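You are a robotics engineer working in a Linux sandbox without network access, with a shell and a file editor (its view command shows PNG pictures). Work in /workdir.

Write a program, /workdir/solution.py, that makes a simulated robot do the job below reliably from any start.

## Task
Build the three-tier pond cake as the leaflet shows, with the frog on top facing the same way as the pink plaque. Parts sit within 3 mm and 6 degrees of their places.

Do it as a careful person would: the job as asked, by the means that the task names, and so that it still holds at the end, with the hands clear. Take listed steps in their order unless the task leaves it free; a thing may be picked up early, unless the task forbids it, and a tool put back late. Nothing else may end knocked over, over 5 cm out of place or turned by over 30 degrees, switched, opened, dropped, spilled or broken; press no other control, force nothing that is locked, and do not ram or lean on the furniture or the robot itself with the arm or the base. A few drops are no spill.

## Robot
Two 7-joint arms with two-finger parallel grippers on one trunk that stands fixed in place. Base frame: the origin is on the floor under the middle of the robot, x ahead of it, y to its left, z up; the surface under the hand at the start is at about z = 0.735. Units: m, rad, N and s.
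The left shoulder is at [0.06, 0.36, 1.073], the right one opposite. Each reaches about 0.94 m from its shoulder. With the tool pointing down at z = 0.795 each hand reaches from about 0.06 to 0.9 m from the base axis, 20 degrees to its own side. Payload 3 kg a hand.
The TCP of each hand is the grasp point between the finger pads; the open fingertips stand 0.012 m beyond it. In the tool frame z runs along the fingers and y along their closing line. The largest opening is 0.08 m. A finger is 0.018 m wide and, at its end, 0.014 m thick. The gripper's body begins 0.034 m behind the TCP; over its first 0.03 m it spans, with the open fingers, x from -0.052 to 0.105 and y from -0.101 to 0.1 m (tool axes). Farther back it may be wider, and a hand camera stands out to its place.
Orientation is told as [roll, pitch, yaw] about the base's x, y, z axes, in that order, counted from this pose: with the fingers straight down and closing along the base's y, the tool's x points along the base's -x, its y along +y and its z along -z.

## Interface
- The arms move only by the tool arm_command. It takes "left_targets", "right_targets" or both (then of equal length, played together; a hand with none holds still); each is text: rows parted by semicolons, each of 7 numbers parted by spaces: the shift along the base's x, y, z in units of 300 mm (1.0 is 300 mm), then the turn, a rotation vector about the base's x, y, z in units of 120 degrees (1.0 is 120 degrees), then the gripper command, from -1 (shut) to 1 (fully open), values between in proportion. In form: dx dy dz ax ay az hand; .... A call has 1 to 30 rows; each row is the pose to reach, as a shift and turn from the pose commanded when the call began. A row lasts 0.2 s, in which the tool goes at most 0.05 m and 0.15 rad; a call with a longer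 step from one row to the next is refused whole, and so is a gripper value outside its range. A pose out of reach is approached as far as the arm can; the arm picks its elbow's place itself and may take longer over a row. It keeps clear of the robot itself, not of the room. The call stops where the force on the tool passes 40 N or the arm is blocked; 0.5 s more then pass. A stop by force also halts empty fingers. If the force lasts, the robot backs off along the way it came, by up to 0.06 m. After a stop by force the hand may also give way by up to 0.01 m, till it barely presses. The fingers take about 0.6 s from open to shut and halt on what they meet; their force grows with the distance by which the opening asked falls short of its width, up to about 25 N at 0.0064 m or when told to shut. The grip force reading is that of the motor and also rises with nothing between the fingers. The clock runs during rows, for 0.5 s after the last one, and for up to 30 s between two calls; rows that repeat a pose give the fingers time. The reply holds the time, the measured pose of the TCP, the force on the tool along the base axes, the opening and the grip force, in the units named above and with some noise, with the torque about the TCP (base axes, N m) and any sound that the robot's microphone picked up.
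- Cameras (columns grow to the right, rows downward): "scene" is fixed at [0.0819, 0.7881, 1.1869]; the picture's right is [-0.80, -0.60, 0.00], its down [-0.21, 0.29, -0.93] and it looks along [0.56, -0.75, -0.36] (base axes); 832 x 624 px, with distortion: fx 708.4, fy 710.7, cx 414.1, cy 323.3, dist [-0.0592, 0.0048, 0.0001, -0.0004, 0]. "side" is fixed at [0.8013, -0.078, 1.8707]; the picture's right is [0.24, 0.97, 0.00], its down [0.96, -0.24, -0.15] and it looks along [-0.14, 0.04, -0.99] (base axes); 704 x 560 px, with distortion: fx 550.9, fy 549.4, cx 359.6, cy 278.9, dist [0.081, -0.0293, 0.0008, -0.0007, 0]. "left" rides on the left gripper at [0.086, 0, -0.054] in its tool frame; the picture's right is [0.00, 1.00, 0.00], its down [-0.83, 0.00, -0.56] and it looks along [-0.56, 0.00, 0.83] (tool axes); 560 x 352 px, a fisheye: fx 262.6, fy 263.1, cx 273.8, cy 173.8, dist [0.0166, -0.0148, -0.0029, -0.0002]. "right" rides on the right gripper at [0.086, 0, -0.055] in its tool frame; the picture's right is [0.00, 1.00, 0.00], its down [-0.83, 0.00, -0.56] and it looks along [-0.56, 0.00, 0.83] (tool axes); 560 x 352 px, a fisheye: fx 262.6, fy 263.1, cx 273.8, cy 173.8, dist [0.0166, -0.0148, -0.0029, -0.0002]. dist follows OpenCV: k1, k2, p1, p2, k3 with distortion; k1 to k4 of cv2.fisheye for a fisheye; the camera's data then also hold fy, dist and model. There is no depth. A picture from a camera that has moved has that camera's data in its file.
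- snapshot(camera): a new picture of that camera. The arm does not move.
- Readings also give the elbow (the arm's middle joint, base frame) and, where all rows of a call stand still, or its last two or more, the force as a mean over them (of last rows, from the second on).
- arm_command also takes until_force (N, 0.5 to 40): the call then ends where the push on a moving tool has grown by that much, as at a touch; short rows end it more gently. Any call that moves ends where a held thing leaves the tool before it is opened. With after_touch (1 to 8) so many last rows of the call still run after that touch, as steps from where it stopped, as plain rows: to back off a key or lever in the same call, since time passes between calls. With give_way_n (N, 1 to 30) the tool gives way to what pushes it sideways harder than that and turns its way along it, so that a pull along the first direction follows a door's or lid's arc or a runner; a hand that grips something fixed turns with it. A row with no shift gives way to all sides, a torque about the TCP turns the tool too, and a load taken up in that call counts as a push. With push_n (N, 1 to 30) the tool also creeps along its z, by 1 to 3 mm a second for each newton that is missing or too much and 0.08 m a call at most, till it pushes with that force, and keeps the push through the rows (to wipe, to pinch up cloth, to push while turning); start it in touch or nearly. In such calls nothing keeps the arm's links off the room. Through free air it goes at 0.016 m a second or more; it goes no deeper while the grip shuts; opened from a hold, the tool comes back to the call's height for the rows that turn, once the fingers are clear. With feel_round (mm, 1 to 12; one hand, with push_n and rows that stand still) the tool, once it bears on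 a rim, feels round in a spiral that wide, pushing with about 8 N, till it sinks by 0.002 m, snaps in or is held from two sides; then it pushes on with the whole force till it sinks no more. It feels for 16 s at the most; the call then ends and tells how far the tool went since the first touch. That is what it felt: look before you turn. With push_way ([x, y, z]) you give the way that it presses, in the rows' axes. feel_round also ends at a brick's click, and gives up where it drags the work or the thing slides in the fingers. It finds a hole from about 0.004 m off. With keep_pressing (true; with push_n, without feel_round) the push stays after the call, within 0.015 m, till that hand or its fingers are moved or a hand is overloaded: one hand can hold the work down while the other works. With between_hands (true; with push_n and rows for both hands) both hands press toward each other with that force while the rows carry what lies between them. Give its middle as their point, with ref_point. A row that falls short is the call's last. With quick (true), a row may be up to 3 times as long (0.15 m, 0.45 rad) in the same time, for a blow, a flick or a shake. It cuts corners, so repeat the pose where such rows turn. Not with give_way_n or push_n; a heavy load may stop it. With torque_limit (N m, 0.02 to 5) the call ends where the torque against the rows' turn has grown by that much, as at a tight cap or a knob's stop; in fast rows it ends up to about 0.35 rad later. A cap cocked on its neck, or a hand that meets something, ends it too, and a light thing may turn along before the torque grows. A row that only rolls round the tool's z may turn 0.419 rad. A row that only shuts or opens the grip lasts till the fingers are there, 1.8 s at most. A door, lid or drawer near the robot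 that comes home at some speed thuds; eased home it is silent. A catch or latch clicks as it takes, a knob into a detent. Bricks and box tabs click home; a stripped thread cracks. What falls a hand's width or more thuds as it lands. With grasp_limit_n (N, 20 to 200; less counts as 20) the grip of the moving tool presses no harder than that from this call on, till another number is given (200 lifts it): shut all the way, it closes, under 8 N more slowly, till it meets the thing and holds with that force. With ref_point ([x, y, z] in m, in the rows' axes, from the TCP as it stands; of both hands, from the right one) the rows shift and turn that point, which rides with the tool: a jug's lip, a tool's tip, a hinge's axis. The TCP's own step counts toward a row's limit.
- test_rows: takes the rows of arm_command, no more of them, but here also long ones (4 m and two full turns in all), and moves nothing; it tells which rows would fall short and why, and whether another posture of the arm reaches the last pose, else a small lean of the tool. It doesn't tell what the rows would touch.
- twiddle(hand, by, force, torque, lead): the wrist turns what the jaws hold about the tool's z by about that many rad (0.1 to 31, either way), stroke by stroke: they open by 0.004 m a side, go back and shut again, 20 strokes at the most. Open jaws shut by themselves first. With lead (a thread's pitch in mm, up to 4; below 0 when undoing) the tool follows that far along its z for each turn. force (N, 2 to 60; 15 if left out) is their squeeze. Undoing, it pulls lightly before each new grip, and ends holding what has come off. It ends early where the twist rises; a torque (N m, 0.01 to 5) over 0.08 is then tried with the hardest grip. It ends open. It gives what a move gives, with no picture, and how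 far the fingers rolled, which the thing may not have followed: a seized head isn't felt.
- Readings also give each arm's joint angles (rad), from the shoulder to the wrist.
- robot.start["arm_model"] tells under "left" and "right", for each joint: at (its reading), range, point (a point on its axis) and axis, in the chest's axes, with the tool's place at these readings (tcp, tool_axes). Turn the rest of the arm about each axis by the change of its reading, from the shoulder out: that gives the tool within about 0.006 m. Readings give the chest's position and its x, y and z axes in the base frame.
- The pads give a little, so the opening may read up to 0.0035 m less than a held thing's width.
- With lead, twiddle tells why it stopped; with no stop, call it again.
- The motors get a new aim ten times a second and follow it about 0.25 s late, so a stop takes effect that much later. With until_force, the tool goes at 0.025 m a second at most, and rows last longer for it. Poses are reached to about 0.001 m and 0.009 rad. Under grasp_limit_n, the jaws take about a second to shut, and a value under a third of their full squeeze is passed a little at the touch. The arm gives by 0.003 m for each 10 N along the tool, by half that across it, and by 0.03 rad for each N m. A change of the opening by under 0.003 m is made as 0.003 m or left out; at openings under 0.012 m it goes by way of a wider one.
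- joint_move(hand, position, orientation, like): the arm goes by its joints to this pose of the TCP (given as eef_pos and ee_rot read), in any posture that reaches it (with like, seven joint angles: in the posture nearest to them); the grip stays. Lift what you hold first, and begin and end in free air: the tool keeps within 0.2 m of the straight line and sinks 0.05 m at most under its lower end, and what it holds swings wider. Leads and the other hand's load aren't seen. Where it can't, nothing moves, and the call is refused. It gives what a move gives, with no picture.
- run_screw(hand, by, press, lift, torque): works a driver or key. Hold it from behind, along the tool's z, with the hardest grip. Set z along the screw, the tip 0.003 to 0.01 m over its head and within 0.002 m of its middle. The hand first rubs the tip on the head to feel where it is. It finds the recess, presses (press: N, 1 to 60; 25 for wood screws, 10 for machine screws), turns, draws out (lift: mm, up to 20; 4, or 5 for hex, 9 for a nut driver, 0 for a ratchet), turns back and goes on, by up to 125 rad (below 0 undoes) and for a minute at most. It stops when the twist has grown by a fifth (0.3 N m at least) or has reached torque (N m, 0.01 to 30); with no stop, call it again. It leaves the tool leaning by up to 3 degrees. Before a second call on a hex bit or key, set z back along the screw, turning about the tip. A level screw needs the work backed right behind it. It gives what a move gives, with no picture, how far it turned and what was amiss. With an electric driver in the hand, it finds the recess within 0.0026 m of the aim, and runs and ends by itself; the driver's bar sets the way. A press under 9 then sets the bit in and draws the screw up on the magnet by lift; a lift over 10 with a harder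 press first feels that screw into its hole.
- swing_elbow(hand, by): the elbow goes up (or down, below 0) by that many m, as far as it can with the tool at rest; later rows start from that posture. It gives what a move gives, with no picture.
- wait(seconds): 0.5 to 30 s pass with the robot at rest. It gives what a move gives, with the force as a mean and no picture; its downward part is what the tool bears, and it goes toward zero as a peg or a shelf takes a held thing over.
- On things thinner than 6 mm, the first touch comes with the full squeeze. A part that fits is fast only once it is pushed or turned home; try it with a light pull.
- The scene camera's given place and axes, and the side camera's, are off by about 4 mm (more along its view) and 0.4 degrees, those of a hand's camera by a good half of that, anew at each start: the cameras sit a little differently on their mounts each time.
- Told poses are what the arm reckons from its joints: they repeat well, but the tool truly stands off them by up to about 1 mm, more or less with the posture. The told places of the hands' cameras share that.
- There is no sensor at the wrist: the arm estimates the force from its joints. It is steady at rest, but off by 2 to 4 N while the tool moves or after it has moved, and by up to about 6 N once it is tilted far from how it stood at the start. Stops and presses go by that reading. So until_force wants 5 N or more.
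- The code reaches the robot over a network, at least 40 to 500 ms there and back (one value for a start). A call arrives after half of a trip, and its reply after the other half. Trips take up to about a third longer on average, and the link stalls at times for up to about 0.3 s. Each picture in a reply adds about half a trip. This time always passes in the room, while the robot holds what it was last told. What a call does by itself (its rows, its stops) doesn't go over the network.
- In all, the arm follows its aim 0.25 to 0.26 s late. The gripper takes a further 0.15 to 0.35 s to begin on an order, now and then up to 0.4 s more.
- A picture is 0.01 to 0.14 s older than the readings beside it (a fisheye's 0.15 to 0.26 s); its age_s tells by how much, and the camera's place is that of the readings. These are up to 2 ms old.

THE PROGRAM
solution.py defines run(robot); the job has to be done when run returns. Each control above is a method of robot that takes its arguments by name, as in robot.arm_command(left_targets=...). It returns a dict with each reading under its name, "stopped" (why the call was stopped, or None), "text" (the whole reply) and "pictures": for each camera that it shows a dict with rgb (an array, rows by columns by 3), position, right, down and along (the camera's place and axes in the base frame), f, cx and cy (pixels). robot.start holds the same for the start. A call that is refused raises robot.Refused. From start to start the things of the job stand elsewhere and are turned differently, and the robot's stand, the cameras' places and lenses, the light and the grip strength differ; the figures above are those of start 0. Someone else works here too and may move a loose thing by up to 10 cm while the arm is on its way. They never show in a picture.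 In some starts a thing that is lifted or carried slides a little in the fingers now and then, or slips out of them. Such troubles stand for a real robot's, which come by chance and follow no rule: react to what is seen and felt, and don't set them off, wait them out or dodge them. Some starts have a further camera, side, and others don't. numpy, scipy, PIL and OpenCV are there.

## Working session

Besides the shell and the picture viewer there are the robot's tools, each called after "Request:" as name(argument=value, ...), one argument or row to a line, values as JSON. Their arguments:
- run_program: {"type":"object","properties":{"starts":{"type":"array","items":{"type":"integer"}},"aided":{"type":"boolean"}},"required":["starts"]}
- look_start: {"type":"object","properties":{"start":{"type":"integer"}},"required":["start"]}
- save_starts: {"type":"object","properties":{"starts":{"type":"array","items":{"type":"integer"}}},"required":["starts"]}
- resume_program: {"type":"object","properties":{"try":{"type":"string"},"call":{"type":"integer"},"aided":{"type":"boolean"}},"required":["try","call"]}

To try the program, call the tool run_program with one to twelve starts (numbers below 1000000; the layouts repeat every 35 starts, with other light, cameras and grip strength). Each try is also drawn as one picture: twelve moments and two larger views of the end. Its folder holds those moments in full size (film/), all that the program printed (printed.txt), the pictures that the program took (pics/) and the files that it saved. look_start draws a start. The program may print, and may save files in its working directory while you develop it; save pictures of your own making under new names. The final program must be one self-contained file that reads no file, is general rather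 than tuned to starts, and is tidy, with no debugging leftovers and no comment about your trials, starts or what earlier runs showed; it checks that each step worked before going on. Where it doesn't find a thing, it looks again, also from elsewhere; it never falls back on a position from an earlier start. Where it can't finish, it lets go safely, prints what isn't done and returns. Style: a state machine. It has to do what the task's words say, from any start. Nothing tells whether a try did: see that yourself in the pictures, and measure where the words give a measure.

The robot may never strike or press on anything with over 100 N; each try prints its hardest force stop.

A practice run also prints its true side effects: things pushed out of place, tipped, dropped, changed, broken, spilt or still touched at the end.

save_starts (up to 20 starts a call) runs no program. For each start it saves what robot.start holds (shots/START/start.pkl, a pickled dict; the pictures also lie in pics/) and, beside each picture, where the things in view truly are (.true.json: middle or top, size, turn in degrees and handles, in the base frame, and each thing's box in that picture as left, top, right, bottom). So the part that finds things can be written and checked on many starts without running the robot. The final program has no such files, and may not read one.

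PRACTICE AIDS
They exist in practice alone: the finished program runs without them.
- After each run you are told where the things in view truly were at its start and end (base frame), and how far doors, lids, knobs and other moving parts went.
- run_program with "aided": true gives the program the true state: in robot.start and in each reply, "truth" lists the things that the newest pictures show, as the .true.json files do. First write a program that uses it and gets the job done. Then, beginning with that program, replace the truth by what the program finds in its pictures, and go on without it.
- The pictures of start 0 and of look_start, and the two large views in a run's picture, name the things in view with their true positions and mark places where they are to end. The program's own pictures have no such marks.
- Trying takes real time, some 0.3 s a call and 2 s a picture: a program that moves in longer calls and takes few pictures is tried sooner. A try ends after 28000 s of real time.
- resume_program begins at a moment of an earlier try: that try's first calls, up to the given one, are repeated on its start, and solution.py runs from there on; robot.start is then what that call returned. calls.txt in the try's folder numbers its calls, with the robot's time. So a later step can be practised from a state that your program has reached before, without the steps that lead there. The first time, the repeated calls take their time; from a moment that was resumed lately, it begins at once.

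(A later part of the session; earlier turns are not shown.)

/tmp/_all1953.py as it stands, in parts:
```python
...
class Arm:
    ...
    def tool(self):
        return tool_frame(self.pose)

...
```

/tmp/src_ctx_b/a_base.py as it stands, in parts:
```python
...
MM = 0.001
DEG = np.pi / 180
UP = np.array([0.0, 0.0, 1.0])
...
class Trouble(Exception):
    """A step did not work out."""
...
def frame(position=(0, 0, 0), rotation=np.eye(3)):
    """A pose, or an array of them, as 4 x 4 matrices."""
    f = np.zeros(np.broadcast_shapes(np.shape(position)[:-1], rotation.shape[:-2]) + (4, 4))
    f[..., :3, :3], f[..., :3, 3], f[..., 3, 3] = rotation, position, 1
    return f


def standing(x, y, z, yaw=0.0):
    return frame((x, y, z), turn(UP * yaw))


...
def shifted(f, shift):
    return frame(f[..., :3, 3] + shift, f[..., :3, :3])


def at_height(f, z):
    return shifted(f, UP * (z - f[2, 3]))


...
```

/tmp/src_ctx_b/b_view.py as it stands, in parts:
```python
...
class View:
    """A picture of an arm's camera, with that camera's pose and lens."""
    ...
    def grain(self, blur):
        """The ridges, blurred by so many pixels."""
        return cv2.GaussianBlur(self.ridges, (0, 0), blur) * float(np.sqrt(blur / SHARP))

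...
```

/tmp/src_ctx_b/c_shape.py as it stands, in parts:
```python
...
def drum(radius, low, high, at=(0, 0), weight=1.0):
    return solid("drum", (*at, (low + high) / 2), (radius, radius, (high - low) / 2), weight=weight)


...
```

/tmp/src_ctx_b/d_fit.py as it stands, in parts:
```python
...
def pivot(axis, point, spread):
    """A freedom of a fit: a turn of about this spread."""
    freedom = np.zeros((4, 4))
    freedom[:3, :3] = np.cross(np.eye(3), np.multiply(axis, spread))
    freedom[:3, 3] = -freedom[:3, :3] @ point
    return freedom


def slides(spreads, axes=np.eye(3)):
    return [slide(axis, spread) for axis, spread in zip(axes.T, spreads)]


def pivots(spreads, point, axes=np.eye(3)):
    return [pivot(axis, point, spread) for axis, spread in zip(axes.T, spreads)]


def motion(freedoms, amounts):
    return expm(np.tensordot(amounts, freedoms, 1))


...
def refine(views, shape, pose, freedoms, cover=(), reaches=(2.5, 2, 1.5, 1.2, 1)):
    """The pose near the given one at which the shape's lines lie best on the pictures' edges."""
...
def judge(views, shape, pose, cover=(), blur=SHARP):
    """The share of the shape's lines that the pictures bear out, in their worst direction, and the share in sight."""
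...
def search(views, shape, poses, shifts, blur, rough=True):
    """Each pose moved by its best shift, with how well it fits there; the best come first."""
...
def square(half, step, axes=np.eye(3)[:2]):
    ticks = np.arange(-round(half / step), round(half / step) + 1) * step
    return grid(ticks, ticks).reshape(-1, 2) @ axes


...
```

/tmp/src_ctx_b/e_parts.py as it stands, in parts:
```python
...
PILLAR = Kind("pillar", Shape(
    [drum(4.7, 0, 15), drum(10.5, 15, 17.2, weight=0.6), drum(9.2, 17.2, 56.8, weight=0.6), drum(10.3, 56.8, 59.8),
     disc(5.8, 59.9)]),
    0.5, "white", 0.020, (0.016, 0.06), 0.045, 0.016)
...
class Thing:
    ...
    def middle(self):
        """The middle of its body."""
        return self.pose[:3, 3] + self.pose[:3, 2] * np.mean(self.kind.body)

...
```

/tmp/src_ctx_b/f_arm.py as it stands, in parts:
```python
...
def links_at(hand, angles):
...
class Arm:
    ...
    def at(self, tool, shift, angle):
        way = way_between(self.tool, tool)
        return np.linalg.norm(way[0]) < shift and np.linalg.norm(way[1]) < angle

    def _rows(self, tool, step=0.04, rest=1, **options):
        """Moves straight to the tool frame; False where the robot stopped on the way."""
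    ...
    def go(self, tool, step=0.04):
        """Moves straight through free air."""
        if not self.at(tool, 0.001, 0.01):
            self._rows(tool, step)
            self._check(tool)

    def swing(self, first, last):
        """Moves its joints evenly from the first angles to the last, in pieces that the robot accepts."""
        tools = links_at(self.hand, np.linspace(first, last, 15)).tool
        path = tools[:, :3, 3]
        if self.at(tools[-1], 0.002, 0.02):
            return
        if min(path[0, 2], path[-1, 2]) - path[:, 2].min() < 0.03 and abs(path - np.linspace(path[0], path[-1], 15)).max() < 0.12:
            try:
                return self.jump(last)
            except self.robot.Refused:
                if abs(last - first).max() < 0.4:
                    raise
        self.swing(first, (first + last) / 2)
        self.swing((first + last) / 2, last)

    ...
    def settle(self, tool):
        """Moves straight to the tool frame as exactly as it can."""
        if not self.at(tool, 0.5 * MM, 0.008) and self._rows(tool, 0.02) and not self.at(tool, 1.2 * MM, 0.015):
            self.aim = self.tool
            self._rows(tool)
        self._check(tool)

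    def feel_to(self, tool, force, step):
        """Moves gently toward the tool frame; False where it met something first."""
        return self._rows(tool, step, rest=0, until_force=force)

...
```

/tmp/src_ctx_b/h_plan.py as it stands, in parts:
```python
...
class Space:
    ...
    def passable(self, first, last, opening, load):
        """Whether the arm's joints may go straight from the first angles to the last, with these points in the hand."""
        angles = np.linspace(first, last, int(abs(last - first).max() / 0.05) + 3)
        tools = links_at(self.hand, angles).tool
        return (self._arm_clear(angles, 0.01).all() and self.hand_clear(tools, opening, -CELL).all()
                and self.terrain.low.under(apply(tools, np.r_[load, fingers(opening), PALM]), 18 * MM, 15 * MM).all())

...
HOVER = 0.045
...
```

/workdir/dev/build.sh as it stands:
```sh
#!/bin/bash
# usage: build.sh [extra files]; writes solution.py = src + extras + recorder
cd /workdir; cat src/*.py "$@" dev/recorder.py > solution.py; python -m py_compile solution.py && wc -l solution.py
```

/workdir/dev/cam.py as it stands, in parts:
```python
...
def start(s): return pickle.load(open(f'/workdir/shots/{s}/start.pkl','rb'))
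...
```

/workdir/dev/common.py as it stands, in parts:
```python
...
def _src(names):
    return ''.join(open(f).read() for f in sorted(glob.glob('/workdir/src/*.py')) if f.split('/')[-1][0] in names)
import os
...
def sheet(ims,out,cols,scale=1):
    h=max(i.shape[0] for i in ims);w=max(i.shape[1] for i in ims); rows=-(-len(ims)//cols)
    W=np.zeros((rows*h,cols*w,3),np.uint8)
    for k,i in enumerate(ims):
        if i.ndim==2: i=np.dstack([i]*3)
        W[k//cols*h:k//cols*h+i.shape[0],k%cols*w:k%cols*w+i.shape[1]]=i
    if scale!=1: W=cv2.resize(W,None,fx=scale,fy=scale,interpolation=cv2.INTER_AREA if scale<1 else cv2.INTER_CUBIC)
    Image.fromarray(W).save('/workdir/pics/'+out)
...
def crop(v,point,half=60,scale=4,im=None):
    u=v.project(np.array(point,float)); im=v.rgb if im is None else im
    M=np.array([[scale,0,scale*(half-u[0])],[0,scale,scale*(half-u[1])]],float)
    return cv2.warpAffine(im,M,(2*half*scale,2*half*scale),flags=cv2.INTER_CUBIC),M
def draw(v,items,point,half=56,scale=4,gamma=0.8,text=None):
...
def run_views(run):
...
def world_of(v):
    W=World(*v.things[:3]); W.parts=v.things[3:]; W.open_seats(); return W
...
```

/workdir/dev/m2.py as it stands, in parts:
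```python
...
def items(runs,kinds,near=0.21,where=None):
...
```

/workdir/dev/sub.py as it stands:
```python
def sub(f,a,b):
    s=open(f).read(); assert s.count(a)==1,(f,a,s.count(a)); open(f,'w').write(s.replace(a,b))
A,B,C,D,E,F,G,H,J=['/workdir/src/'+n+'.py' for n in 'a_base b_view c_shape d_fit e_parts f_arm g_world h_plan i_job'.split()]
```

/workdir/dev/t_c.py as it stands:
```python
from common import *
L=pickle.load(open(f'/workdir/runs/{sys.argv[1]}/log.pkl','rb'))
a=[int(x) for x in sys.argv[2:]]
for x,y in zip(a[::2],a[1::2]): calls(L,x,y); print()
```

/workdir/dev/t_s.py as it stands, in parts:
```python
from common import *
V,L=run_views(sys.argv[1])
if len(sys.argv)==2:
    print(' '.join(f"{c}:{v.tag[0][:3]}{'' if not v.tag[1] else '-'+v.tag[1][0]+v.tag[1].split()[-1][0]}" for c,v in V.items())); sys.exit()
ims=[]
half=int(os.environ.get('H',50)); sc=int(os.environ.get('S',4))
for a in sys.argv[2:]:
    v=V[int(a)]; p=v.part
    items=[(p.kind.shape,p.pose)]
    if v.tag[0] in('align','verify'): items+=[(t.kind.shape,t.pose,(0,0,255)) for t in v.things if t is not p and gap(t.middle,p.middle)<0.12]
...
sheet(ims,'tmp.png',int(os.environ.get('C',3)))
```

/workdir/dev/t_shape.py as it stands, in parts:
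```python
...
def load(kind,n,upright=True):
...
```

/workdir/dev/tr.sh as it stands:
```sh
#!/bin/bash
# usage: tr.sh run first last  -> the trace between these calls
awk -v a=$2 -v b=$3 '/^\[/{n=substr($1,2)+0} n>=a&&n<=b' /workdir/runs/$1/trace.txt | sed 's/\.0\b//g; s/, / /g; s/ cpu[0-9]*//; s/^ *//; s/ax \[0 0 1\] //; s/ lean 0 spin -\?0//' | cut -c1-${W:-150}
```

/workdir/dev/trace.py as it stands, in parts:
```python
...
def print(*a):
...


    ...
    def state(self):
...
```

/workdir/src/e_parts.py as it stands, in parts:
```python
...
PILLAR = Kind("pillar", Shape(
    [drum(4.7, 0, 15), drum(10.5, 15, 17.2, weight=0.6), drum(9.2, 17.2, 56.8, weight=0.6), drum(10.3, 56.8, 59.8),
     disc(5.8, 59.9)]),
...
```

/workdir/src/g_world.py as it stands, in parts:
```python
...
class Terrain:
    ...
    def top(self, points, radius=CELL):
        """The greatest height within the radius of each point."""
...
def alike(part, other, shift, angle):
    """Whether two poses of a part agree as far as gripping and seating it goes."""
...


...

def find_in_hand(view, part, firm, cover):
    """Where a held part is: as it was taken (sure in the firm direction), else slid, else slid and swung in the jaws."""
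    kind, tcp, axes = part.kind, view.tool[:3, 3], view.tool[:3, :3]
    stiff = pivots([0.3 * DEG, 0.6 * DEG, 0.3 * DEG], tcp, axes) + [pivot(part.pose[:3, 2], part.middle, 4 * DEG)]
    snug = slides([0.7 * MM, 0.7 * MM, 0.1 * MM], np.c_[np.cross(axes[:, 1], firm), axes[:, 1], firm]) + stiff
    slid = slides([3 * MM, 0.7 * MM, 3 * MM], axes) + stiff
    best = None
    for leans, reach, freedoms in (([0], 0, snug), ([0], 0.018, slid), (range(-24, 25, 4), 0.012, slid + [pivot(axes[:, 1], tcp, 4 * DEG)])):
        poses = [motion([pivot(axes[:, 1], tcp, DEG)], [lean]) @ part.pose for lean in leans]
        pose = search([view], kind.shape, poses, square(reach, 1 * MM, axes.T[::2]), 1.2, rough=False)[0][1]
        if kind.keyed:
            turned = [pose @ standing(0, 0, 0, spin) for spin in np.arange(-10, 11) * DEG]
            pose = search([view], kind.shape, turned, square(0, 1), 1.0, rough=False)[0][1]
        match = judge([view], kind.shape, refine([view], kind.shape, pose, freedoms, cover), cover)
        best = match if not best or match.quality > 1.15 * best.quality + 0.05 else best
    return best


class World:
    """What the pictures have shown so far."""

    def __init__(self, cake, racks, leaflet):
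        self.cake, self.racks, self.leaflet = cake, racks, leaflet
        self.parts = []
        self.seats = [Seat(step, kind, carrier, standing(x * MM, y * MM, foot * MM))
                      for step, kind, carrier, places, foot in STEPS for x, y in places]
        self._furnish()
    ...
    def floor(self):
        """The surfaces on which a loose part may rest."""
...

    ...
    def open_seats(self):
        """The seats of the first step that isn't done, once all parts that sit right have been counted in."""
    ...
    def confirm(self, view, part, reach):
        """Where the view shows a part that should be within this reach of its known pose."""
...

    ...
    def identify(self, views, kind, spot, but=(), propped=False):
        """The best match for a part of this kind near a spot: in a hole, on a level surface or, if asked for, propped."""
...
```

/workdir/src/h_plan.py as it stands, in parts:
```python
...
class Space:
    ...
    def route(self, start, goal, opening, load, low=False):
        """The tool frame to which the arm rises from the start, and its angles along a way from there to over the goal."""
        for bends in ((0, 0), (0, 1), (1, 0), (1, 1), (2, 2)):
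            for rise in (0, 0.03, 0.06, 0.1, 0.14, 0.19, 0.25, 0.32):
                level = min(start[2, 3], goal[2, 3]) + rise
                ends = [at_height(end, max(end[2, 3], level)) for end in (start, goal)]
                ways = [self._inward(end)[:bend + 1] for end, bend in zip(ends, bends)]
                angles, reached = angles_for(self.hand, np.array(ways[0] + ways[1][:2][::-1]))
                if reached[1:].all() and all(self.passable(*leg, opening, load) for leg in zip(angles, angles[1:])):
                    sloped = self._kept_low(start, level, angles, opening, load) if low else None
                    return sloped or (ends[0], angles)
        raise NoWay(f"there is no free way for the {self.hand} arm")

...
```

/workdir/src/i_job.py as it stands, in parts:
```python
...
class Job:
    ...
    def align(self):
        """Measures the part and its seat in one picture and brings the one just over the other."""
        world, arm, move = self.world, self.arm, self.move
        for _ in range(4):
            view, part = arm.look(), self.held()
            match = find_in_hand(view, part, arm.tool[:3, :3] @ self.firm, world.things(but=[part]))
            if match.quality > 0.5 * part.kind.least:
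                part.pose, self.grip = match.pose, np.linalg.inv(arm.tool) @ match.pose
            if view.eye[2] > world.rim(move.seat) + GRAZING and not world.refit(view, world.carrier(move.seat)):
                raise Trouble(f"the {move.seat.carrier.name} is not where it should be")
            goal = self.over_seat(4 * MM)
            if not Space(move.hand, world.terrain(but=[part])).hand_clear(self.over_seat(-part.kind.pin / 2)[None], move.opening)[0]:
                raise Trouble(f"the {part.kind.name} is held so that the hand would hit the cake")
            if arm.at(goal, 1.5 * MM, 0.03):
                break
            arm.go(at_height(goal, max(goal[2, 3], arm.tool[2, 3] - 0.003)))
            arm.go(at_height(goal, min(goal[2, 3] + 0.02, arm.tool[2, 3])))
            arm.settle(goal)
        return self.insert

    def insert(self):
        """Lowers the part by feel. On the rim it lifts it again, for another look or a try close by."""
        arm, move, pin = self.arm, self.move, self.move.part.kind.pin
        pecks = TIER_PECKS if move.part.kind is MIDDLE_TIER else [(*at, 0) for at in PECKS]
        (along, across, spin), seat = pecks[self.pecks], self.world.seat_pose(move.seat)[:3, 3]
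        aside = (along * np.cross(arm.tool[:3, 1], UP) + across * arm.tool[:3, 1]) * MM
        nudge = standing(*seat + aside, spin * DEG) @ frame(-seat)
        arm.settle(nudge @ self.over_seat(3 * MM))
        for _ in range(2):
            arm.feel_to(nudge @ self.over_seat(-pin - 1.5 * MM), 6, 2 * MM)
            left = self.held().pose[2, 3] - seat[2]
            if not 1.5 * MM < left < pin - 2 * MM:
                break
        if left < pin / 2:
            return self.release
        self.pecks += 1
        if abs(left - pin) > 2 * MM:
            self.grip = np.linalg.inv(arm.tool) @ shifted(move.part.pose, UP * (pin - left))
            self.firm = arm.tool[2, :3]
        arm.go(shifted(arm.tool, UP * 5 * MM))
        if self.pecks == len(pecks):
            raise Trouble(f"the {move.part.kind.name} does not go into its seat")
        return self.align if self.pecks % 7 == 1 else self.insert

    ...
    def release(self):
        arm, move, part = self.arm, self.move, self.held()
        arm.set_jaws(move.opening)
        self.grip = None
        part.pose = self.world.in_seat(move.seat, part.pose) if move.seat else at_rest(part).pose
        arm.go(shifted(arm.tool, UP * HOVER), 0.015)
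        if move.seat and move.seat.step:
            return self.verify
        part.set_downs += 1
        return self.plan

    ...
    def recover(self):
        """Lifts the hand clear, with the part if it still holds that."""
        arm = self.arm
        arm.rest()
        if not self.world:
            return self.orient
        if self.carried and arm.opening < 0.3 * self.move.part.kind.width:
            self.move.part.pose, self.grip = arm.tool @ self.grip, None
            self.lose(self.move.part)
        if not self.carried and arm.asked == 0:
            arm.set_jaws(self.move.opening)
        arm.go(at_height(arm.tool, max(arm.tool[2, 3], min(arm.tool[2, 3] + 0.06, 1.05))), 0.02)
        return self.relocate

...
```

```bash
cd /workdir; export OPENBLAS_NUM_THREADS=1; PYTHONPATH=dev python - <<'E'
from sub import *
sub(E,'[drum(4.7, 0, 15), drum(10.5','[drum(4.7, 0, 15, weight=1.5), drum(10.5')
E
sed -i "s#glob.glob('/workdir/src/\*.py')#glob.glob(os.environ.get('SRC','/workdir/src')+'/*.py')#" dev/common.py; cat > dev/t_reg.py <<'E'
from common import *
import collections
res=collections.defaultdict(list)
for run in [r for r in sorted(os.listdir('/workdir/runs')) if r[:3] in sys.argv[2:]]:
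    try: V,L=run_views(run)
    except Exception as e: print(run,e); continue
    calls=sorted(V)
    for i,c in enumerate(calls):
        v=V[c]
        if not getattr(v,'part',None): continue
        k=v.part.kind
        if v.tag[0]=='grasp' and (k is PILLAR or v.part.lying):
            T=v.part
            for b in [x for x in calls if x<c][-12:]:
                u=V[b]
                if not hasattr(u,'things') or np.linalg.norm(u.eye-T.middle)>k.sight or u.tag[0] not in('approach','survey'): continue
                cover=[t for t in v.things if t is not T]
                W=World(*cover[:3]); W.parts=cover[3:]; W.open_seats()
                p=search([u],k.shape,[T.pose],square(3*MM,1*MM),1.2,rough=False)[0][1]
                j=judge([u],k.shape,p,cover,blur=1.2)
                if j.shown<0.6 or j.quality<0.7*k.least: continue
                spot=np.r_[T.middle[:2]+(0.004,-0.003),W.floor().top(T.middle)]
                m=W.identify([u],k,spot)
                ok=m.pose is not None and alike(Thing(k,m.pose),T,5*MM,10*DEG)
                res[k.name,'lying' if T.lying else 'up'].append((ok,m.quality,run,b))
        elif k is PILLAR and v.tag[0]=='verify':
            W=world_of(v); m=W.confirm(v,v.part,4*MM)
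            res['verify',''].append((alike(Thing(k,m.pose),v.part,2.8*MM,4*DEG),m.quality,run,c))
        elif k is PILLAR and v.tag[0]=='align':
            m=find_in_hand(v,v.part,v.tool[:3,:3]@v.state['firm'],[t for t in v.things if t is not v.part])
            res['hand',''].append((alike(Thing(k,m.pose),v.part,2.8*MM,4*DEG),m.quality,run,c))
    View.grain.cache_clear()
pickle.dump(dict(res),open(sys.argv[1],'wb'))
for k,v in sorted(res.items()):
    q=np.array([x[1] for x in v if x[0]]); print(k,len(q),'of',len(v),np.percentile(q,[2,10,50]).round(2) if len(q) else '')
E
(SRC=/tmp/src_ctx_b python dev/t_reg.py /tmp/reg_old.pkl 019 020 021 022 > /tmp/reg_old.txt 2>&1 & python dev/t_reg.py /tmp/reg_new.pkl 019 020 021 022 > /tmp/reg_new.txt 2>&1; wait); cat /tmp/reg_old.txt; echo; cat /tmp/reg_new.txt
```

```text
('bulrush', 'lying') 15 of 17 [0.26 0.28 0.49]
('hand', '') 236 of 244 [0.67 0.8  0.92]
('pillar', 'lying') 15 of 22 [0.4  0.52 0.74]
('pillar', 'up') 256 of 261 [0.58 0.7  0.86]
('pink lily', 'lying') 20 of 20 [0.43 0.54 0.6 ]
('verify', '') 119 of 119 [0.66 0.79 0.9 ]
('white lily', 'lying') 26 of 26 [0.37 0.44 0.58]
('yellow lily', 'lying') 2 of 2 [0.65 0.65 0.65]

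('bulrush', 'lying') 16 of 17 [0.37 0.39 0.5 ]
('hand', '') 237 of 244 [0.68 0.79 0.91]
('pillar', 'lying') 18 of 22 [0.52 0.59 0.71]
('pillar', 'up') 258 of 261 [0.55 0.68 0.85]
('pink lily', 'lying') 20 of 20 [0.46 0.54 0.62]
('verify', '') 119 of 119 [0.66 0.79 0.9 ]
('white lily', 'lying') 26 of 26 [0.4  0.48 0.58]
('yellow lily', 'lying') 2 of 2 [0.65 0.65 0.65]
```

```bash
cd /workdir; export OPENBLAS_NUM_THREADS=1; PYTHONPATH=dev python - <<'E'
from sub import *
sub(H,'''                if reached[1:].all() and all(self.passable(*leg, opening, load) for leg in zip(angles, angles[1:])):
''','''                reached[0] = level <= start[2, 3] or np.allclose(links_at(self.hand, angles[0]).tool, ends[0], atol=0.004)
                if reached.all() and all(self.passable(*leg, opening, load) for leg in zip(angles, angles[1:])):
''')
sub(F,'''    def swing(self, first, last):''','''    def lift(self, height):
        """Rises straight by this much, or as far as it reaches."""
        if not self._rows(shifted(self.tool, UP * height), 0.015):
            raise Trouble(f"the {self.hand} arm can't rise: {self.stopped}")

    def swing(self, first, last):''')
sub(J,'''        arm.go(shifted(arm.tool, UP * 5 * MM))
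''','''        arm.lift(5 * MM)
''')
sub(J,'''        arm.go(shifted(arm.tool, UP * HOVER), 0.015)
''','''        arm.lift(HOVER)
''')
sub(J,'''        arm.go(at_height(arm.tool, max(arm.tool[2, 3], min(arm.tool[2, 3] + 0.06, 1.05))), 0.02)
''','''        arm.lift(np.clip(1.05 - arm.tool[2, 3], 0, 0.06))
''')
sub(J,'''            if match.quality > 0.5 * part.kind.least:
''','''            if match.quality > 0.7 * part.kind.least:
''')
sub(J,'''            arm.go(at_height(goal, min(goal[2, 3] + 0.02, arm.tool[2, 3])))
            arm.settle(goal)
''','''            if arm.tool[2, 3] > goal[2, 3] + 3 * MM and not arm.feel_to(goal, 9, 5 * MM):
                raise Trouble(f"the {part.kind.name} met something over its seat")
            arm.settle(goal)
''')
sub(G,'''    """Where a held part is: as it was taken (sure in the firm direction), else slid, else slid and swung in the jaws."""''',
'''    """Where a held part is: as it was taken (sure in the firm direction), else slid, swung, or hanging by its very end."""''')
sub(G,'''    best = None
    for leans, reach, freedoms in (([0], 0, snug), ([0], 0.018, slid), (range(-24, 25, 4), 0.012, slid + [pivot(axes[:, 1], tcp, 4 * DEG)])):
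        poses = [motion([pivot(axes[:, 1], tcp, DEG)], [lean]) @ part.pose for lean in leans]
        pose = search([view], kind.shape, poses, square(reach, 1 * MM, axes.T[::2]), 1.2, rough=False)[0][1]
''','''    swings, best = pivots([4 * DEG] * 2, tcp, axes), None
    for rolls, leans, reach, freedoms in (([0], [0], 0, snug), ([0], [0], 0.018, slid),
                                          ([0], range(-6, 7), 0.012, slid + swings[1:]),
                                          (range(-3, 4), range(-6, 7), 0.03, slid + swings)):
        if len(rolls) > 1 and best.quality > kind.least:
            break
        poses = [motion(swings, amounts) @ part.pose for amounts in itertools.product(rolls, leans)]
        pose = search([view], kind.shape, poses, square(reach, max(1 * MM, reach / 20), axes.T[::2]), 1.2, rough=False)[0][1]
''')
E
cat > dev/t_hand.py <<'E'
from common import *
V,L=run_views(sys.argv[1]); ims=[]
for a in sys.argv[2:]:
    v=V[int(a)]; p=v.part; t=time.time()
    m=find_in_hand(v,p,v.tool[:3,:3]@v.state['firm'],[t for t in v.things if t is not p])
    print(a,round(float(m.quality),2),np.round((m.pose-p.pose)[:3,3]*1000,1),np.round(m.pose[:3,2],2),time.time()-t)
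    ims.append(draw(v,[(p.kind.shape,m.pose)],Thing(p.kind,m.pose).middle,90,2,text=f'{a} {m.quality:.2f}'))
sheet(ims,'tmp.png',3)
E
python dev/t_hand.py 022_start38 255 260 293; grep -n "def go" -A5 src/f_arm.py; grep -n "\.go(" src/*.py
```

```text
255 0.76 [ -3.7 -14.7 -18.5] [0.06 0.22 0.97] 0.3576383590698242
260 0.71 [ -4.5 -10.5  -3. ] [0.05 0.16 0.99] 0.3147158622741699
293 0.85 [-11.3  26.4  10.2] [ 0.12 -0.3   0.95] 0.11675810813903809
119:    def go(self, tool, step=0.04):
120-        """Moves straight through free air."""
121-        if not self.at(tool, 0.001, 0.01):
122-            self._rows(tool, step)
123-            self._check(tool)
124-
src/i_job.py:61:            arm.go(start)
src/i_job.py:66:        arm.go(goal)
src/i_job.py:280:            arm.go(at_height(goal, max(goal[2, 3], arm.tool[2, 3] - 0.003)))
```

View /workdir/pics/tmp.png

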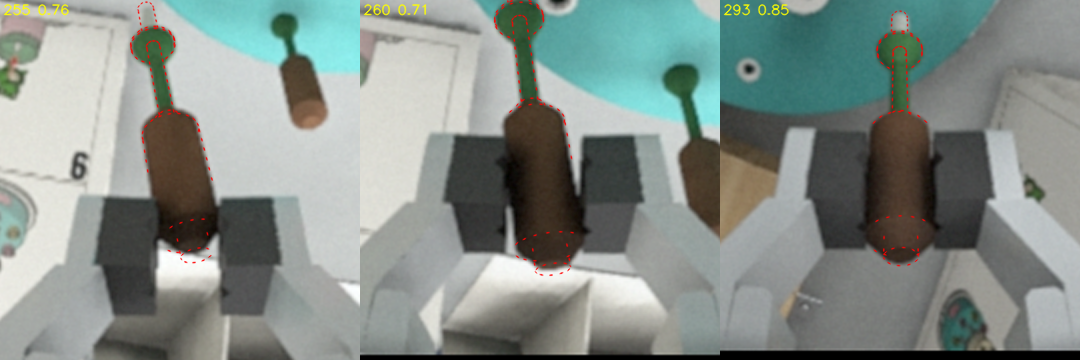

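```bash
cd /workdir; export OPENBLAS_NUM_THREADS=1; PYTHONPATH=dev python - <<'E'
from sub import *
sub(F,'''    def go(self, tool, step=0.04):
        """Moves straight through free air."""
        if not self.at(tool, 0.001, 0.01):
            self._rows(tool, step)''','''    def go(self, tool):
        """Moves straight through free air."""
        if not self.at(tool, 0.001, 0.01):
            self._rows(tool)''')
E
cat > dev/t_force.py <<'E'
import pickle,os,sys,numpy as np
for run in sorted(os.listdir('/workdir/runs')):
    if run[:3] not in sys.argv[2:]: continue
    try: L=pickle.load(open(f'/workdir/runs/{run}/log.pkl','rb'))
    except Exception: continue
    out=[]
    for i,(n,kw,r,tag) in enumerate(L):
        for h in ('left','right'):
            f=r.get(h+'_ft_force')
            if f is not None and np.linalg.norm(f)>float(sys.argv[1]): out.append(f"{i}:{tag[0][:5]}-{(tag[1] or '').split(' ')[-1][:5]}:{np.linalg.norm(f):.0f}")
    print(run,' '.join(out))
E
python dev/t_force.py 12 019 020 021 022
```

```text
019_start1 
019_start10 
019_start16 
019_start22 
019_start30 
019_start4 
019_start6 
019_start9 
020_start17 
020_start19 
020_start20 
020_start21 
020_start23 
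020_start30 
020_start31 
020_start32 
021_start52 
021_start53 
021_start54 
021_start57 
021_start59 
021_start60 
021_start63 
021_start64 
022_start37 
022_start38 258:align-bulru:22 259:align-bulru:20 261:align-bulru:14 262:recov-bulru:14
022_start61 
022_start66 
022_start67 
022_start69 
022_start88 
022_start92 225:align-pilla:13 227:align-pilla:16 228:align-pilla:18 229:align-pilla:20
```

```bash
cd /workdir; export OPENBLAS_NUM_THREADS=1; W=190 dev/tr.sh 022_start92 212 245; python dev/t_c.py 022_start92 216 240 | cut -c1-200; H=90 S=2 python dev/t_s.py 022_start92 $(python dev/t_s.py 022_start92 | tr ' ' '\n' | awk -F: '$1>213 && $1<240 {print $1}')
```

```text
[213 t338] grasp 
confirm pillar q 0.92 shown 1.00 d [-1.1 0.2 -0] foot [-1.1 0.2 -0]
opening 19.7
[216 t343] carry 
[219 t346] align 
find_in_hand q 0.45 shown 0.73 d [-2.5 3.3 -16.3] foot [-2.5 3.4 -16.3] lean 0.2 spin -1
refit large cake True d [0.4 -0.2 0] foot [0.4 -0.2 0] q 1.39 shown 0.62
find_in_hand q 0.54 shown 0.73 d [-0.1 0.3 0.1] foot [-0.8 1.1 0.1] lean 1.6 spin -0
refit large cake True d [0.5 0 0] foot [0.5 0 0] q 1.35 shown 0.52
find_in_hand q 0.76 shown 0.76 d [3.1 -3.8 -5.4] foot [2.9 -3.4 -5.4] lean 0.7 spin -1
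refit large cake True d [-0.2 0.2 0] foot [-0.2 0.2 0] q 1.38 shown 0.51
find_in_hand q 0.70 shown 0.76 d [1.4 -1.7 0] foot [3.4 -4.2 0.1] lean 4.8 spin -2
refit large cake True d [-0.1 -0 0] foot [-0.1 -0 0] q 1.36 shown 0.54
[235 t360] insert 
left 0.9 pecks 0
[237 t364] release 
[239 t367] verify 
refit large cake True d [-0.1 -0.1 0] foot [-0.1 -0.1 0] q 1.38 shown 0.60
confirm pillar q 0.92 shown 0.96 d [0.9 -0.2 0] foot [0.9 -0.2 0]
[240 t367] plan 
[240 t367] approach bulrush right cost 0.2 [699.3 -281.8 741] yaw 0 tilt -0/-0 -> [-75 47]
confirm bulrush q 0.93 shown 0.97 d [-0.9 -0.9 -0] foot [-0.9 -0.9 -0]
identify bulrush at [699 -282 755] from 168 v[244] q 1.02 [698.4 -282.7 741] yaw 0
[244 t376] grasp 
confirm bulrush q 0.82 shown 0.96 d [-0.1 -0.2 -0] foot [-0.1 -0.2 -0]
opening 12.6
216 arm_c grasp l 3 {} t342.7 [670.6 168.8 779.7] [ 0.002 -0.003 -0.305] F [-2.1 -0.1 -0.9] o19.7 
217 arm_c carry l 2 {} t343.9 [670.7 168.9 804.8] [ 0.002 -0.003 -0.305] F [-2.  -0.2 -0.6] o18.3 
218 joint carry l 1 {} t344.9 [675.4  85.1 871.2] [-0.004 -0.003 -0.57 ] F [-0.5  0.3 -0.3] o18.3 
219 joint carry l 1 {} t345.9 [6.641e+02 6.000e-01 9.051e+02] [ 0.    -0.003 -0.829] F [-2.3  2.3  0.3] o18.3 
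220 wait align r 1 {} t347.0 [ 399.9 -359.9 1120.1] [-0.003  0.     0.003] F [-1.5  1.4  0.9] o32.3 
221 snap left ('align', 'pillar')
222 arm_c align l 2 {} t348.4 [666.9  -2.3 902.5] [ 0.    -0.004 -0.828] F [-1.9  0.9  1.1] o18.3 
223 arm_c align l 2 {} t349.4 [667.3  -2.4 892.2] [ 0.002 -0.006 -0.828] F [-1.2 -0.4  0.2] o18.3 
224 arm_c align l 3 {} t350.6 [667.8  -2.6 876.3] [ 0.002 -0.009 -0.827] F [-2.   0.4  6.6] o18.3 
225 arm_c align l 2 {} t351.6 [668.6  -3.9 876.1] [-0.002 -0.016 -0.827] F [-1.2  0.9 12.6] o18.3 
226 snap left ('align', 'pillar')
227 arm_c align l 2 {} t353.0 [666.9  -1.9 874.7] [-0.009 -0.033 -0.836] F [-0.9  0.9 16.4] o18.3 
228 arm_c align l 2 {} t354.0 [667.   -2.6 874.5] [-0.007 -0.035 -0.836] F [-0.4  1.2 17.9] o18.3 
229 arm_c align l 2 {} t355.0 [667.5  -2.2 874.3] [-0.007 -0.037 -0.829] F [-0.9  0.7 20.3] o18.3 
230 snap left ('align', 'pillar')
231 arm_c align l 2 {} t356.4 [663.3   2.4 873.8] [-0.003 -0.047 -0.829] F [-0.2  0.1 10.1] o18.3 
232 arm_c align l 2 {} t357.4 [663.2   2.3 873.8] [-0.003 -0.044 -0.829] F [0.3 0.4 5.7] o18.3 
233 arm_c align l 2 {} t358.4 [663.    2.4 873.9] [-0.019 -0.036 -0.824] F [-0.6 -0.2  0.3] o18.3 
234 snap left ('align', 'pillar')
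235 arm_c align l 2 {} t359.8 [663.7   2.1 877.3] [ 0.005  0.033 -0.829] F [-1.2  1.5  0.1] o18.3 
236 arm_c insert l 2 {} t360.8 [663.6   2.2 876.1] [ 0.005  0.033 -0.829] F [-1.   1.3  0.5] o18.3 
237 arm_c insert l 11 {'until_force': 6} t363.6 [663.7   2.  858.5] [ 0.005  0.033 -0.831] F [-2.6  1.3  4.8] o18.3 
238 arm_c release l 3 {} t365.6 [663.7   2.1 858.5] [ 0.005  0.033 -0.829] F [-1.3  0.6  0.8] o32.3 
239 arm_c release l 5 {} t367.2 [663.5   2.3 903.3] [ 0.005  0.033 -0.829] F [-1.  -0.5  0.3] o32.3 
```

View /workdir/pics/tmp.png

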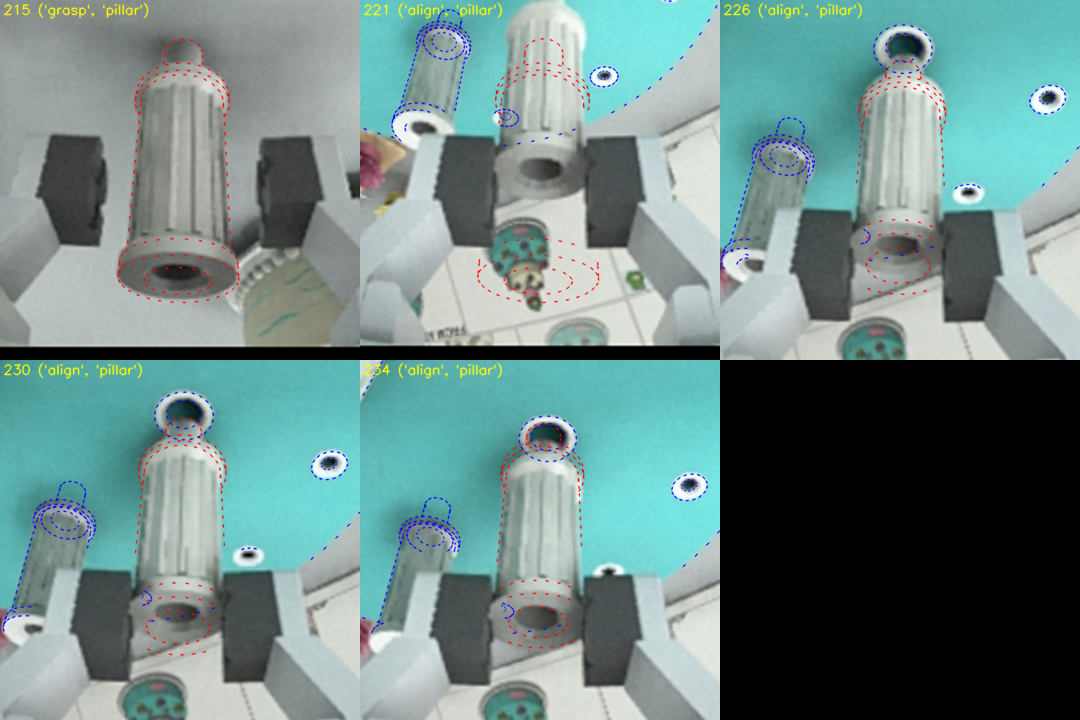

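```bash
cd /workdir; export OPENBLAS_NUM_THREADS=1; PYTHONPATH=dev python - <<'E'
from sub import *
sub(G,'''    for rolls, leans, reach, freedoms in (([0], [0], 0, snug), ([0], [0], 0.018, slid),
                                          ([0], range(-6, 7), 0.012, slid + swings[1:]),
                                          (range(-3, 4), range(-6, 7), 0.03, slid + swings)):
        if len(rolls) > 1 and best.quality > kind.least:
            break
        poses = [motion(swings, amounts) @ part.pose for amounts in itertools.product(rolls, leans)]
        pose = search([view], kind.shape, poses, square(reach, max(1 * MM, reach / 20), axes.T[::2]), 1.2, rough=False)[0][1]
''','''    for rolls, leans, reach, freedoms in (([0], [0], 0, snug), ([0], [0], 0.03, slid),
                                          ([0], range(-6, 7), 0.012, slid + swings[1:]),
                                          (range(-3, 4), range(-6, 7), 0.03, slid + swings)):
        if len(rolls) > 1 and best.quality > 1.3 * kind.least:
            break
        poses = [motion(swings, amounts) @ part.pose for amounts in itertools.product(rolls, leans)]
        pose = search([view], kind.shape, poses, square(reach, 1 * MM, axes.T[::2]), 1.2, rough=False)[0][1]
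''')
E
python dev/t_hand.py 022_start92 221 226 230 234
cat > dev/t_reg2.py <<'E'
from common import *
res={}
for run in [r for r in sorted(os.listdir('/workdir/runs')) if r[:3] in sys.argv[2:]]:
    try: V,L=run_views(run)
    except Exception as e: print(run,e); continue
    for c,v in V.items():
        if getattr(v,'part',None) and v.tag[0]=='align':
            m=find_in_hand(v,v.part,v.tool[:3,:3]@v.state['firm'],[t for t in v.things if t is not v.part])
            res[run,c]=(v.part.kind.name,m.quality,m.pose,v.part.pose)
pickle.dump(res,open(sys.argv[1],'wb'))
E
(SRC=/tmp/src_ctx_b python dev/t_reg2.py /tmp/reg_old.pkl 019 020 021 022 & python dev/t_reg2.py /tmp/reg_new.pkl 019 020 021 022; wait); python - <<'E'
import pickle,numpy as np
A,B=(pickle.load(open(f'/tmp/reg_{x}.pkl','rb')) for x in('old','new'))
print(len(A))
for k in A:
    a,b=A[k],B[k]
    if np.linalg.norm((a[2]-b[2])[:3,3])>0.001: print(k,a[0],round(float(a[1]),2),round(float(b[1]),2),np.round((a[2]-a[3])[:3,3]*1000,1),np.round((b[2]-a[3])[:3,3]*1000,1))
E
```

```text
221 0.5 [ -0.9   1.6 -19.7] [ 0.01 -0.02  1.  ] 0.6132056713104248
226 0.59 [-1.1  1.5  0.2] [ 0.01 -0.02  1.  ] 0.4932682514190674
230 0.76 [ 2.9 -3.4 -5.4] [ 0.01 -0.01  1.  ] 0.14129066467285156
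234 0.72 [ 3.5 -4.3  0. ] [-0.04  0.06  1.  ] 0.1309645175933838
1184
('019_start22', 294) pink lily 0.42 0.67 [ 0.  -2.7 -6.2] [ 1.  -1.1 -2.4]
('020_start30', 194) pillar 0.72 0.68 [-1.6 -3.5  0.7] [-0.6 -1.3  0.8]
('021_start59', 100) pillar 0.38 0.38 [ -0.7   1.1 -16.5] [ 16.3 -15.6  -8.2]
('022_start38', 255) bulrush 0.2 1.01 [ 1.2  0.7 -6.9] [ -2.6 -14.1 -19. ]
('022_start38', 260) bulrush 0.34 0.72 [36.4 13.9 -2.9] [ -4.7 -10.6  -2.9]
('022_start92', 221) pillar 0.45 0.5 [ -2.5   3.4 -16.3] [ -0.9   1.6 -19.7]
('022_start92', 338) pink lily 0.46 0.58 [-0.1 -0.1 -0.1] [ 2.1  0.8 -2. ]
```

```bash
cd /workdir; export OPENBLAS_NUM_THREADS=1; python dev/t_hand.py 021_start59 100; cp pics/tmp.png /tmp/a1.png; python dev/t_hand.py 022_start92 221 338; cp pics/tmp.png /tmp/a2.png;  python dev/t_hand.py 019_start22 294; cp pics/tmp.png /tmp/a3.png; python - <<'E'
from PIL import Image
W=Image.new('RGB',(1440,360))
W.paste(Image.open('/tmp/a1.png').crop((0,0,360,360)),(0,0)); W.paste(Image.open('/tmp/a2.png').crop((0,0,720,360)),(360,0)); W.paste(Image.open('/tmp/a3.png').crop((0,0,360,360)),(1080,0)); W.save('/workdir/pics/tmp.png')
E
W=190 dev/tr.sh 021_start59 94 112; W=190 dev/tr.sh 022_start92 335 350;  W=190 dev/tr.sh 019_start22 290 305
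```

```text
100 0.38 [ 16.3 -15.6  -8.2] [-0.31  0.3   0.9 ] 0.7029788494110107
221 0.5 [ -0.9   1.6 -19.7] [ 0.01 -0.02  1.  ] 0.6979670524597168
338 0.58 [ 2.1  0.8 -2. ] [-0.01  0.    1.  ] 1.1437718868255615
294 0.67 [ 1.  -1.1 -2.4] [-0.02  0.02  1.  ] 1.2363502979278564
[95 t173] carry 
[99 t179] align 
find_in_hand q 0.38 shown 0.69 d [-0.8 1.3 -16.5] foot [-0.7 1.1 -16.5] lean 0.4 spin -1
refit large cake True d [-0.4 0.3 0] foot [-0.4 0.3 0] q 1.28 shown 0.79
find_in_hand q 0.62 shown 0.78 d [4.3 -4.1 -15.1] foot [4.3 -4.1 -15.1] lean 0.1 spin -0
refit large cake True d [0.2 0 0] foot [0.2 0 0] q 1.25 shown 0.79
find_in_hand q 0.81 shown 0.77 d [-2.8 2.5 4] foot [-4.7 4.4 4.1] lean 4 spin 0
refit large cake True d [-0.5 0 0] foot [-0.5 0 0] q 1.32 shown 0.77
find_in_hand q 0.72 shown 0.77 d [0.1 -0.1 0] foot [0.4 -0.3 0] lean 0.5 spin 0
refit large cake True d [-0.1 0.1 0] foot [-0.1 0.1 0] q 1.33 shown 0.82
[108 t186] insert 
left -0.1 pecks 0
[110 t190] release 
[112 t194] verify 
refit large cake True d [0.3 0.1 0] foot [0.3 0.1 0] q 1.26 shown 0.77
confirm pillar q 0.96 shown 1.00 d [0.5 -0.6 0] foot [0.5 -0.6 0]
[336 t499] align 
find_in_hand q 0.46 shown 0.73 d [-0.2 -0.1 -0.1] foot [-0.1 -0.1 -0.1] lean 0.1 spin 0
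refit large cake True d [-0.1 -0.5 0] foot [-0.1 -0.5 0] q 0.91 shown 0.54
find_in_hand q 0.60 shown 0.75 d [2.1 1.1 -2] foot [2.1 1.1 -2]
refit large cake True d [-0.1 -0 0] foot [-0.1 -0 0] q 0.56 shown 0.59
find_in_hand q 0.62 shown 0.75 d [-0 0 0] foot [0 0 0] lean 0.1 spin 0
refit large cake True d [0 0 0] foot [0 0 0] q 0.54 shown 0.59
[344 t506] insert 
left -1.2 pecks 0
[346 t510] release 
[348 t513] verify 
refit large cake True d [0.1 0.2 0] foot [0.1 0.2 0] q 0.70 shown 0.53
confirm pink lily q 0.48 shown 0.99 d [-1.7 -1.2 -0] foot [-1.7 -1.2 -0]
[349 t513] plan 
[349 t513] approach pink lily right cost 0.5 [691.3 -466.1 735] yaw 21 tilt -12/-12 -> [-15 87]
confirm pink lily q 0.54 shown 1.00 d [0.4 -1.2 0] foot [0.4 -1.2 0]
identify pink lily at [691 -466 735] from 165 v[353] q 0.54 [691.7 -467.3 735] yaw -158
[290 t461] carry 
[292 t466] align 
find_in_hand q 0.42 shown 0.77 d [0 -3 -6.2] foot [0 -2.7 -6.2] lean 0.5 spin -2
refit large cake True d [0.4 -0.3 0] foot [0.4 -0.3 0] q 1.29 shown 0.28
find_in_hand q 0.57 shown 0.74 d [0.1 1.5 2.4] foot [0 0.9 2.4] lean 1.3 spin -5
refit large cake True d [-0.8 -0.1 0] foot [-0.8 -0.1 0] q 1.32 shown 0.23
find_in_hand q 0.63 shown 0.75 d [-0 -0.1 0.1] foot [-0.1 -0.3 0.1] lean 0.5 spin -1
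refit large cake True d [0.6 -0.2 0] foot [0.6 -0.2 0] q 1.35 shown 0.23
[300 t473] insert 
left -1.2 pecks 0
[303 t478] release 
[305 t481] verify 
refit large cake True d [-0.2 0.1 0] foot [-0.2 0.1 0] q 1.32 shown 0.21
confirm pink lily q 0.63 shown 1.00 d [-0.1 -0.2 0] foot [-0.1 -0.2 0] lean 0 spin 1
```

View /workdir/pics/tmp.png

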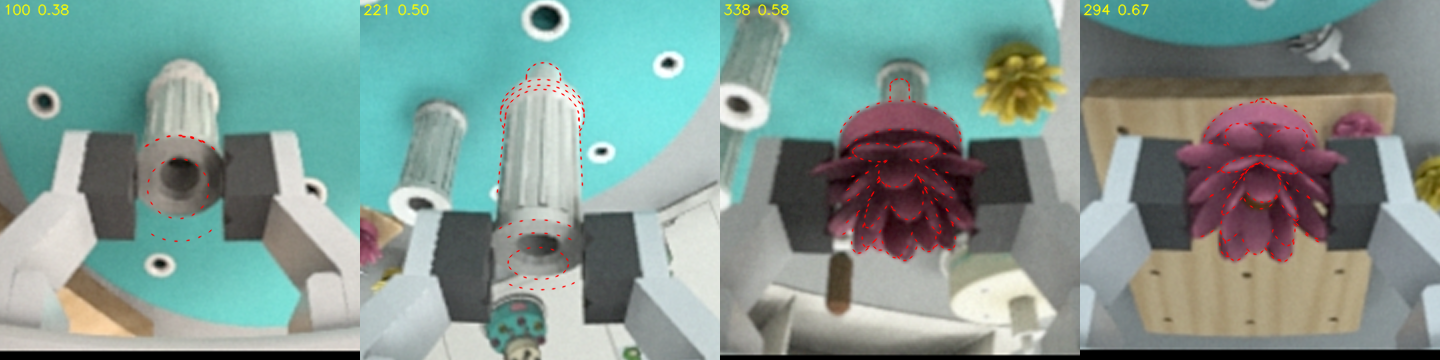

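```bash
cd /workdir; export OPENBLAS_NUM_THREADS=1; PYTHONPATH=dev python - <<'E'
from sub import *
s=open('/workdir/src/g_world.py').read()
a=s.index('def find_in_hand'); b=s.index('class World:')
s=s[:a]+'''def find_in_hand(view, part, firm, cover):
    """Where a held part is: as it was taken (sure in the firm direction), else slid, swung, or hanging by its very end."""
    kind, tcp, axes = part.kind, view.tool[:3, 3], view.tool[:3, :3]
    stiff = pivots([0.3 * DEG, 0.6 * DEG, 0.3 * DEG], tcp, axes) + [pivot(part.pose[:3, 2], part.middle, 4 * DEG)]
    snug = slides([0.7 * MM, 0.7 * MM, 0.1 * MM], np.c_[np.cross(axes[:, 1], firm), axes[:, 1], firm]) + stiff
    slid = slides([3 * MM, 0.7 * MM, 3 * MM], axes) + stiff
    swings, best = pivots([4 * DEG] * 2, tcp, axes), None
    for rolls, leans, sags, reach, freedoms in (([0], [0], [0], 0, snug),
                                                ([0], [0], range(-6, 37, 6), 0.012, slid),
                                                ([0], range(-6, 7), [0], 0.012, slid + swings[1:]),
                                                (range(-3, 4), range(-6, 7), range(0, 33, 8), 0.006, slid + swings)):
        if len(rolls) > 1 and best.quality > 1.15 * kind.least:
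            break
        poses = [motion(swings, amounts) @ part.pose @ frame(-UP * sag * MM)
                 for *amounts, sag in itertools.product(rolls, leans, sags)]
        pose = search([view], kind.shape, poses, square(reach, 1 * MM, axes.T[::2]), 1.2, rough=False)[0][1]
        if kind.keyed:
            turned = [pose @ standing(0, 0, 0, spin) for spin in np.arange(-10, 11) * DEG]
            pose = search([view], kind.shape, turned, square(0, 1), 1.0, rough=False)[0][1]
        match = judge([view], kind.shape, refine([view], kind.shape, pose, freedoms, cover), cover)
        best = match if not best or match.shown > 0.3 and match.quality > 1.15 * best.quality + 0.05 else best
    return best


'''+s[b:]
open('/workdir/src/g_world.py','w').write(s)
E
python dev/t_hand.py 021_start59 100; python dev/t_hand.py 022_start92 221 226 230 234 338; python dev/t_hand.py 022_start38 255 260 293; python dev/t_reg2.py /tmp/reg_new.pkl 019 020 021 022; python - <<'E'
import pickle,numpy as np
A,B=(pickle.load(open(f'/tmp/reg_{x}.pkl','rb')) for x in('old','new'))
print(len(A))
for k in A:
    a,b=A[k],B[k]
    if np.linalg.norm((a[2]-b[2])[:3,3])>0.001: print(k,a[0],round(float(a[1]),2),round(float(b[1]),2),np.round((a[2]-a[3])[:3,3]*1000,1),np.round((b[2]-a[3])[:3,3]*1000,1))
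E
```

```text
100 0.68 [  1.1  -0.7 -27.7] [ 0.01 -0.01  1.  ] 0.19243907928466797
221 0.8 [  0.9  -0.5 -24.4] [ 0.   -0.01  1.  ] 0.20168232917785645
226 0.59 [-1.1  1.5  0.2] [ 0.01 -0.02  1.  ] 0.1330890655517578
230 0.76 [ 2.9 -3.4 -5.4] [ 0.01 -0.01  1.  ] 0.1348867416381836
234 0.72 [ 3.5 -4.3  0. ] [-0.04  0.06  1.  ] 0.1318058967590332
338 0.46 [-0.1 -0.1 -0.1] [0. 0. 1.] 0.2672114372253418
255 1.03 [ -2.3 -13.8 -19.7] [0.03 0.19 0.98] 0.6450362205505371
260 0.72 [ -4.7 -10.6  -2.9] [0.06 0.16 0.98] 0.5914363861083984
293 0.85 [-11.3  26.4  10.2] [ 0.12 -0.3   0.95] 0.12088441848754883
1184
('019_start22', 294) pink lily 0.42 0.65 [ 0.  -2.7 -6.2] [-0.1 -0.8 -2.7]
('020_start30', 194) pillar 0.72 0.68 [-1.6 -3.5  0.7] [-0.6 -1.3  0.8]
('021_start59', 100) pillar 0.38 0.68 [ -0.7   1.1 -16.5] [  1.1  -0.7 -27.7]
('022_start38', 255) bulrush 0.2 1.03 [ 1.2  0.7 -6.9] [ -2.3 -13.8 -19.7]
('022_start38', 260) bulrush 0.34 0.72 [36.4 13.9 -2.9] [ -4.7 -10.6  -2.9]
('022_start92', 221) pillar 0.45 0.8 [ -2.5   3.4 -16.3] [  0.9  -0.5 -24.4]
('022_start92', 296) bulrush 0.87 1.01 [  0.3   0.5 -18.5] [  0.6   1.5 -19.9]
```

```bash
cd /workdir; dev/build.sh dev/trace.py; cat src/*.py > /tmp/final.py; python -m pyflakes /tmp/final.py 2>&1 | head; awk 'length>120' /tmp/final.py | wc -l;  awk 'length>130 {print length": "FILENAME":"FNR}' src/*.py; python - <<'E'
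import re,ast,collections
s=open('/tmp/final.py').read()
names=collections.Counter(re.findall(r'[A-Za-z_]\w*',s))
t=ast.parse(s)
for n in ast.walk(t):
    if isinstance(n,(ast.FunctionDef,ast.ClassDef)) and names[n.name]<2: print('unused',n.name)
    if isinstance(n,ast.Name) and isinstance(n.ctx,ast.Store) and names[n.id]<2: print('unused',n.id)
    if isinstance(n,ast.alias) and names[(n.asname or n.name)]<2: print('unused',n.name)
    if isinstance(n,ast.FunctionDef):
        used={m.id for m in ast.walk(n) if isinstance(m,ast.Name) and isinstance(m.ctx,ast.Load)}
        for a in n.args.args:
            if a.arg not in used and a.arg!='self': print('arg',n.name,a.arg)
        for m in ast.walk(n):
            if isinstance(m,ast.Name) and isinstance(m.ctx,ast.Store) and m.id not in used and m.id!='_': print('local',n.name,m.id)
E
```

```text
2261 solution.py
python3.13: No module named pyflakes
59
135: src/e_parts.py:94
133: src/g_world.py:97
131: src/h_plan.py:82
132: src/h_plan.py:197
132: src/i_job.py:120
133: src/i_job.py:276
```

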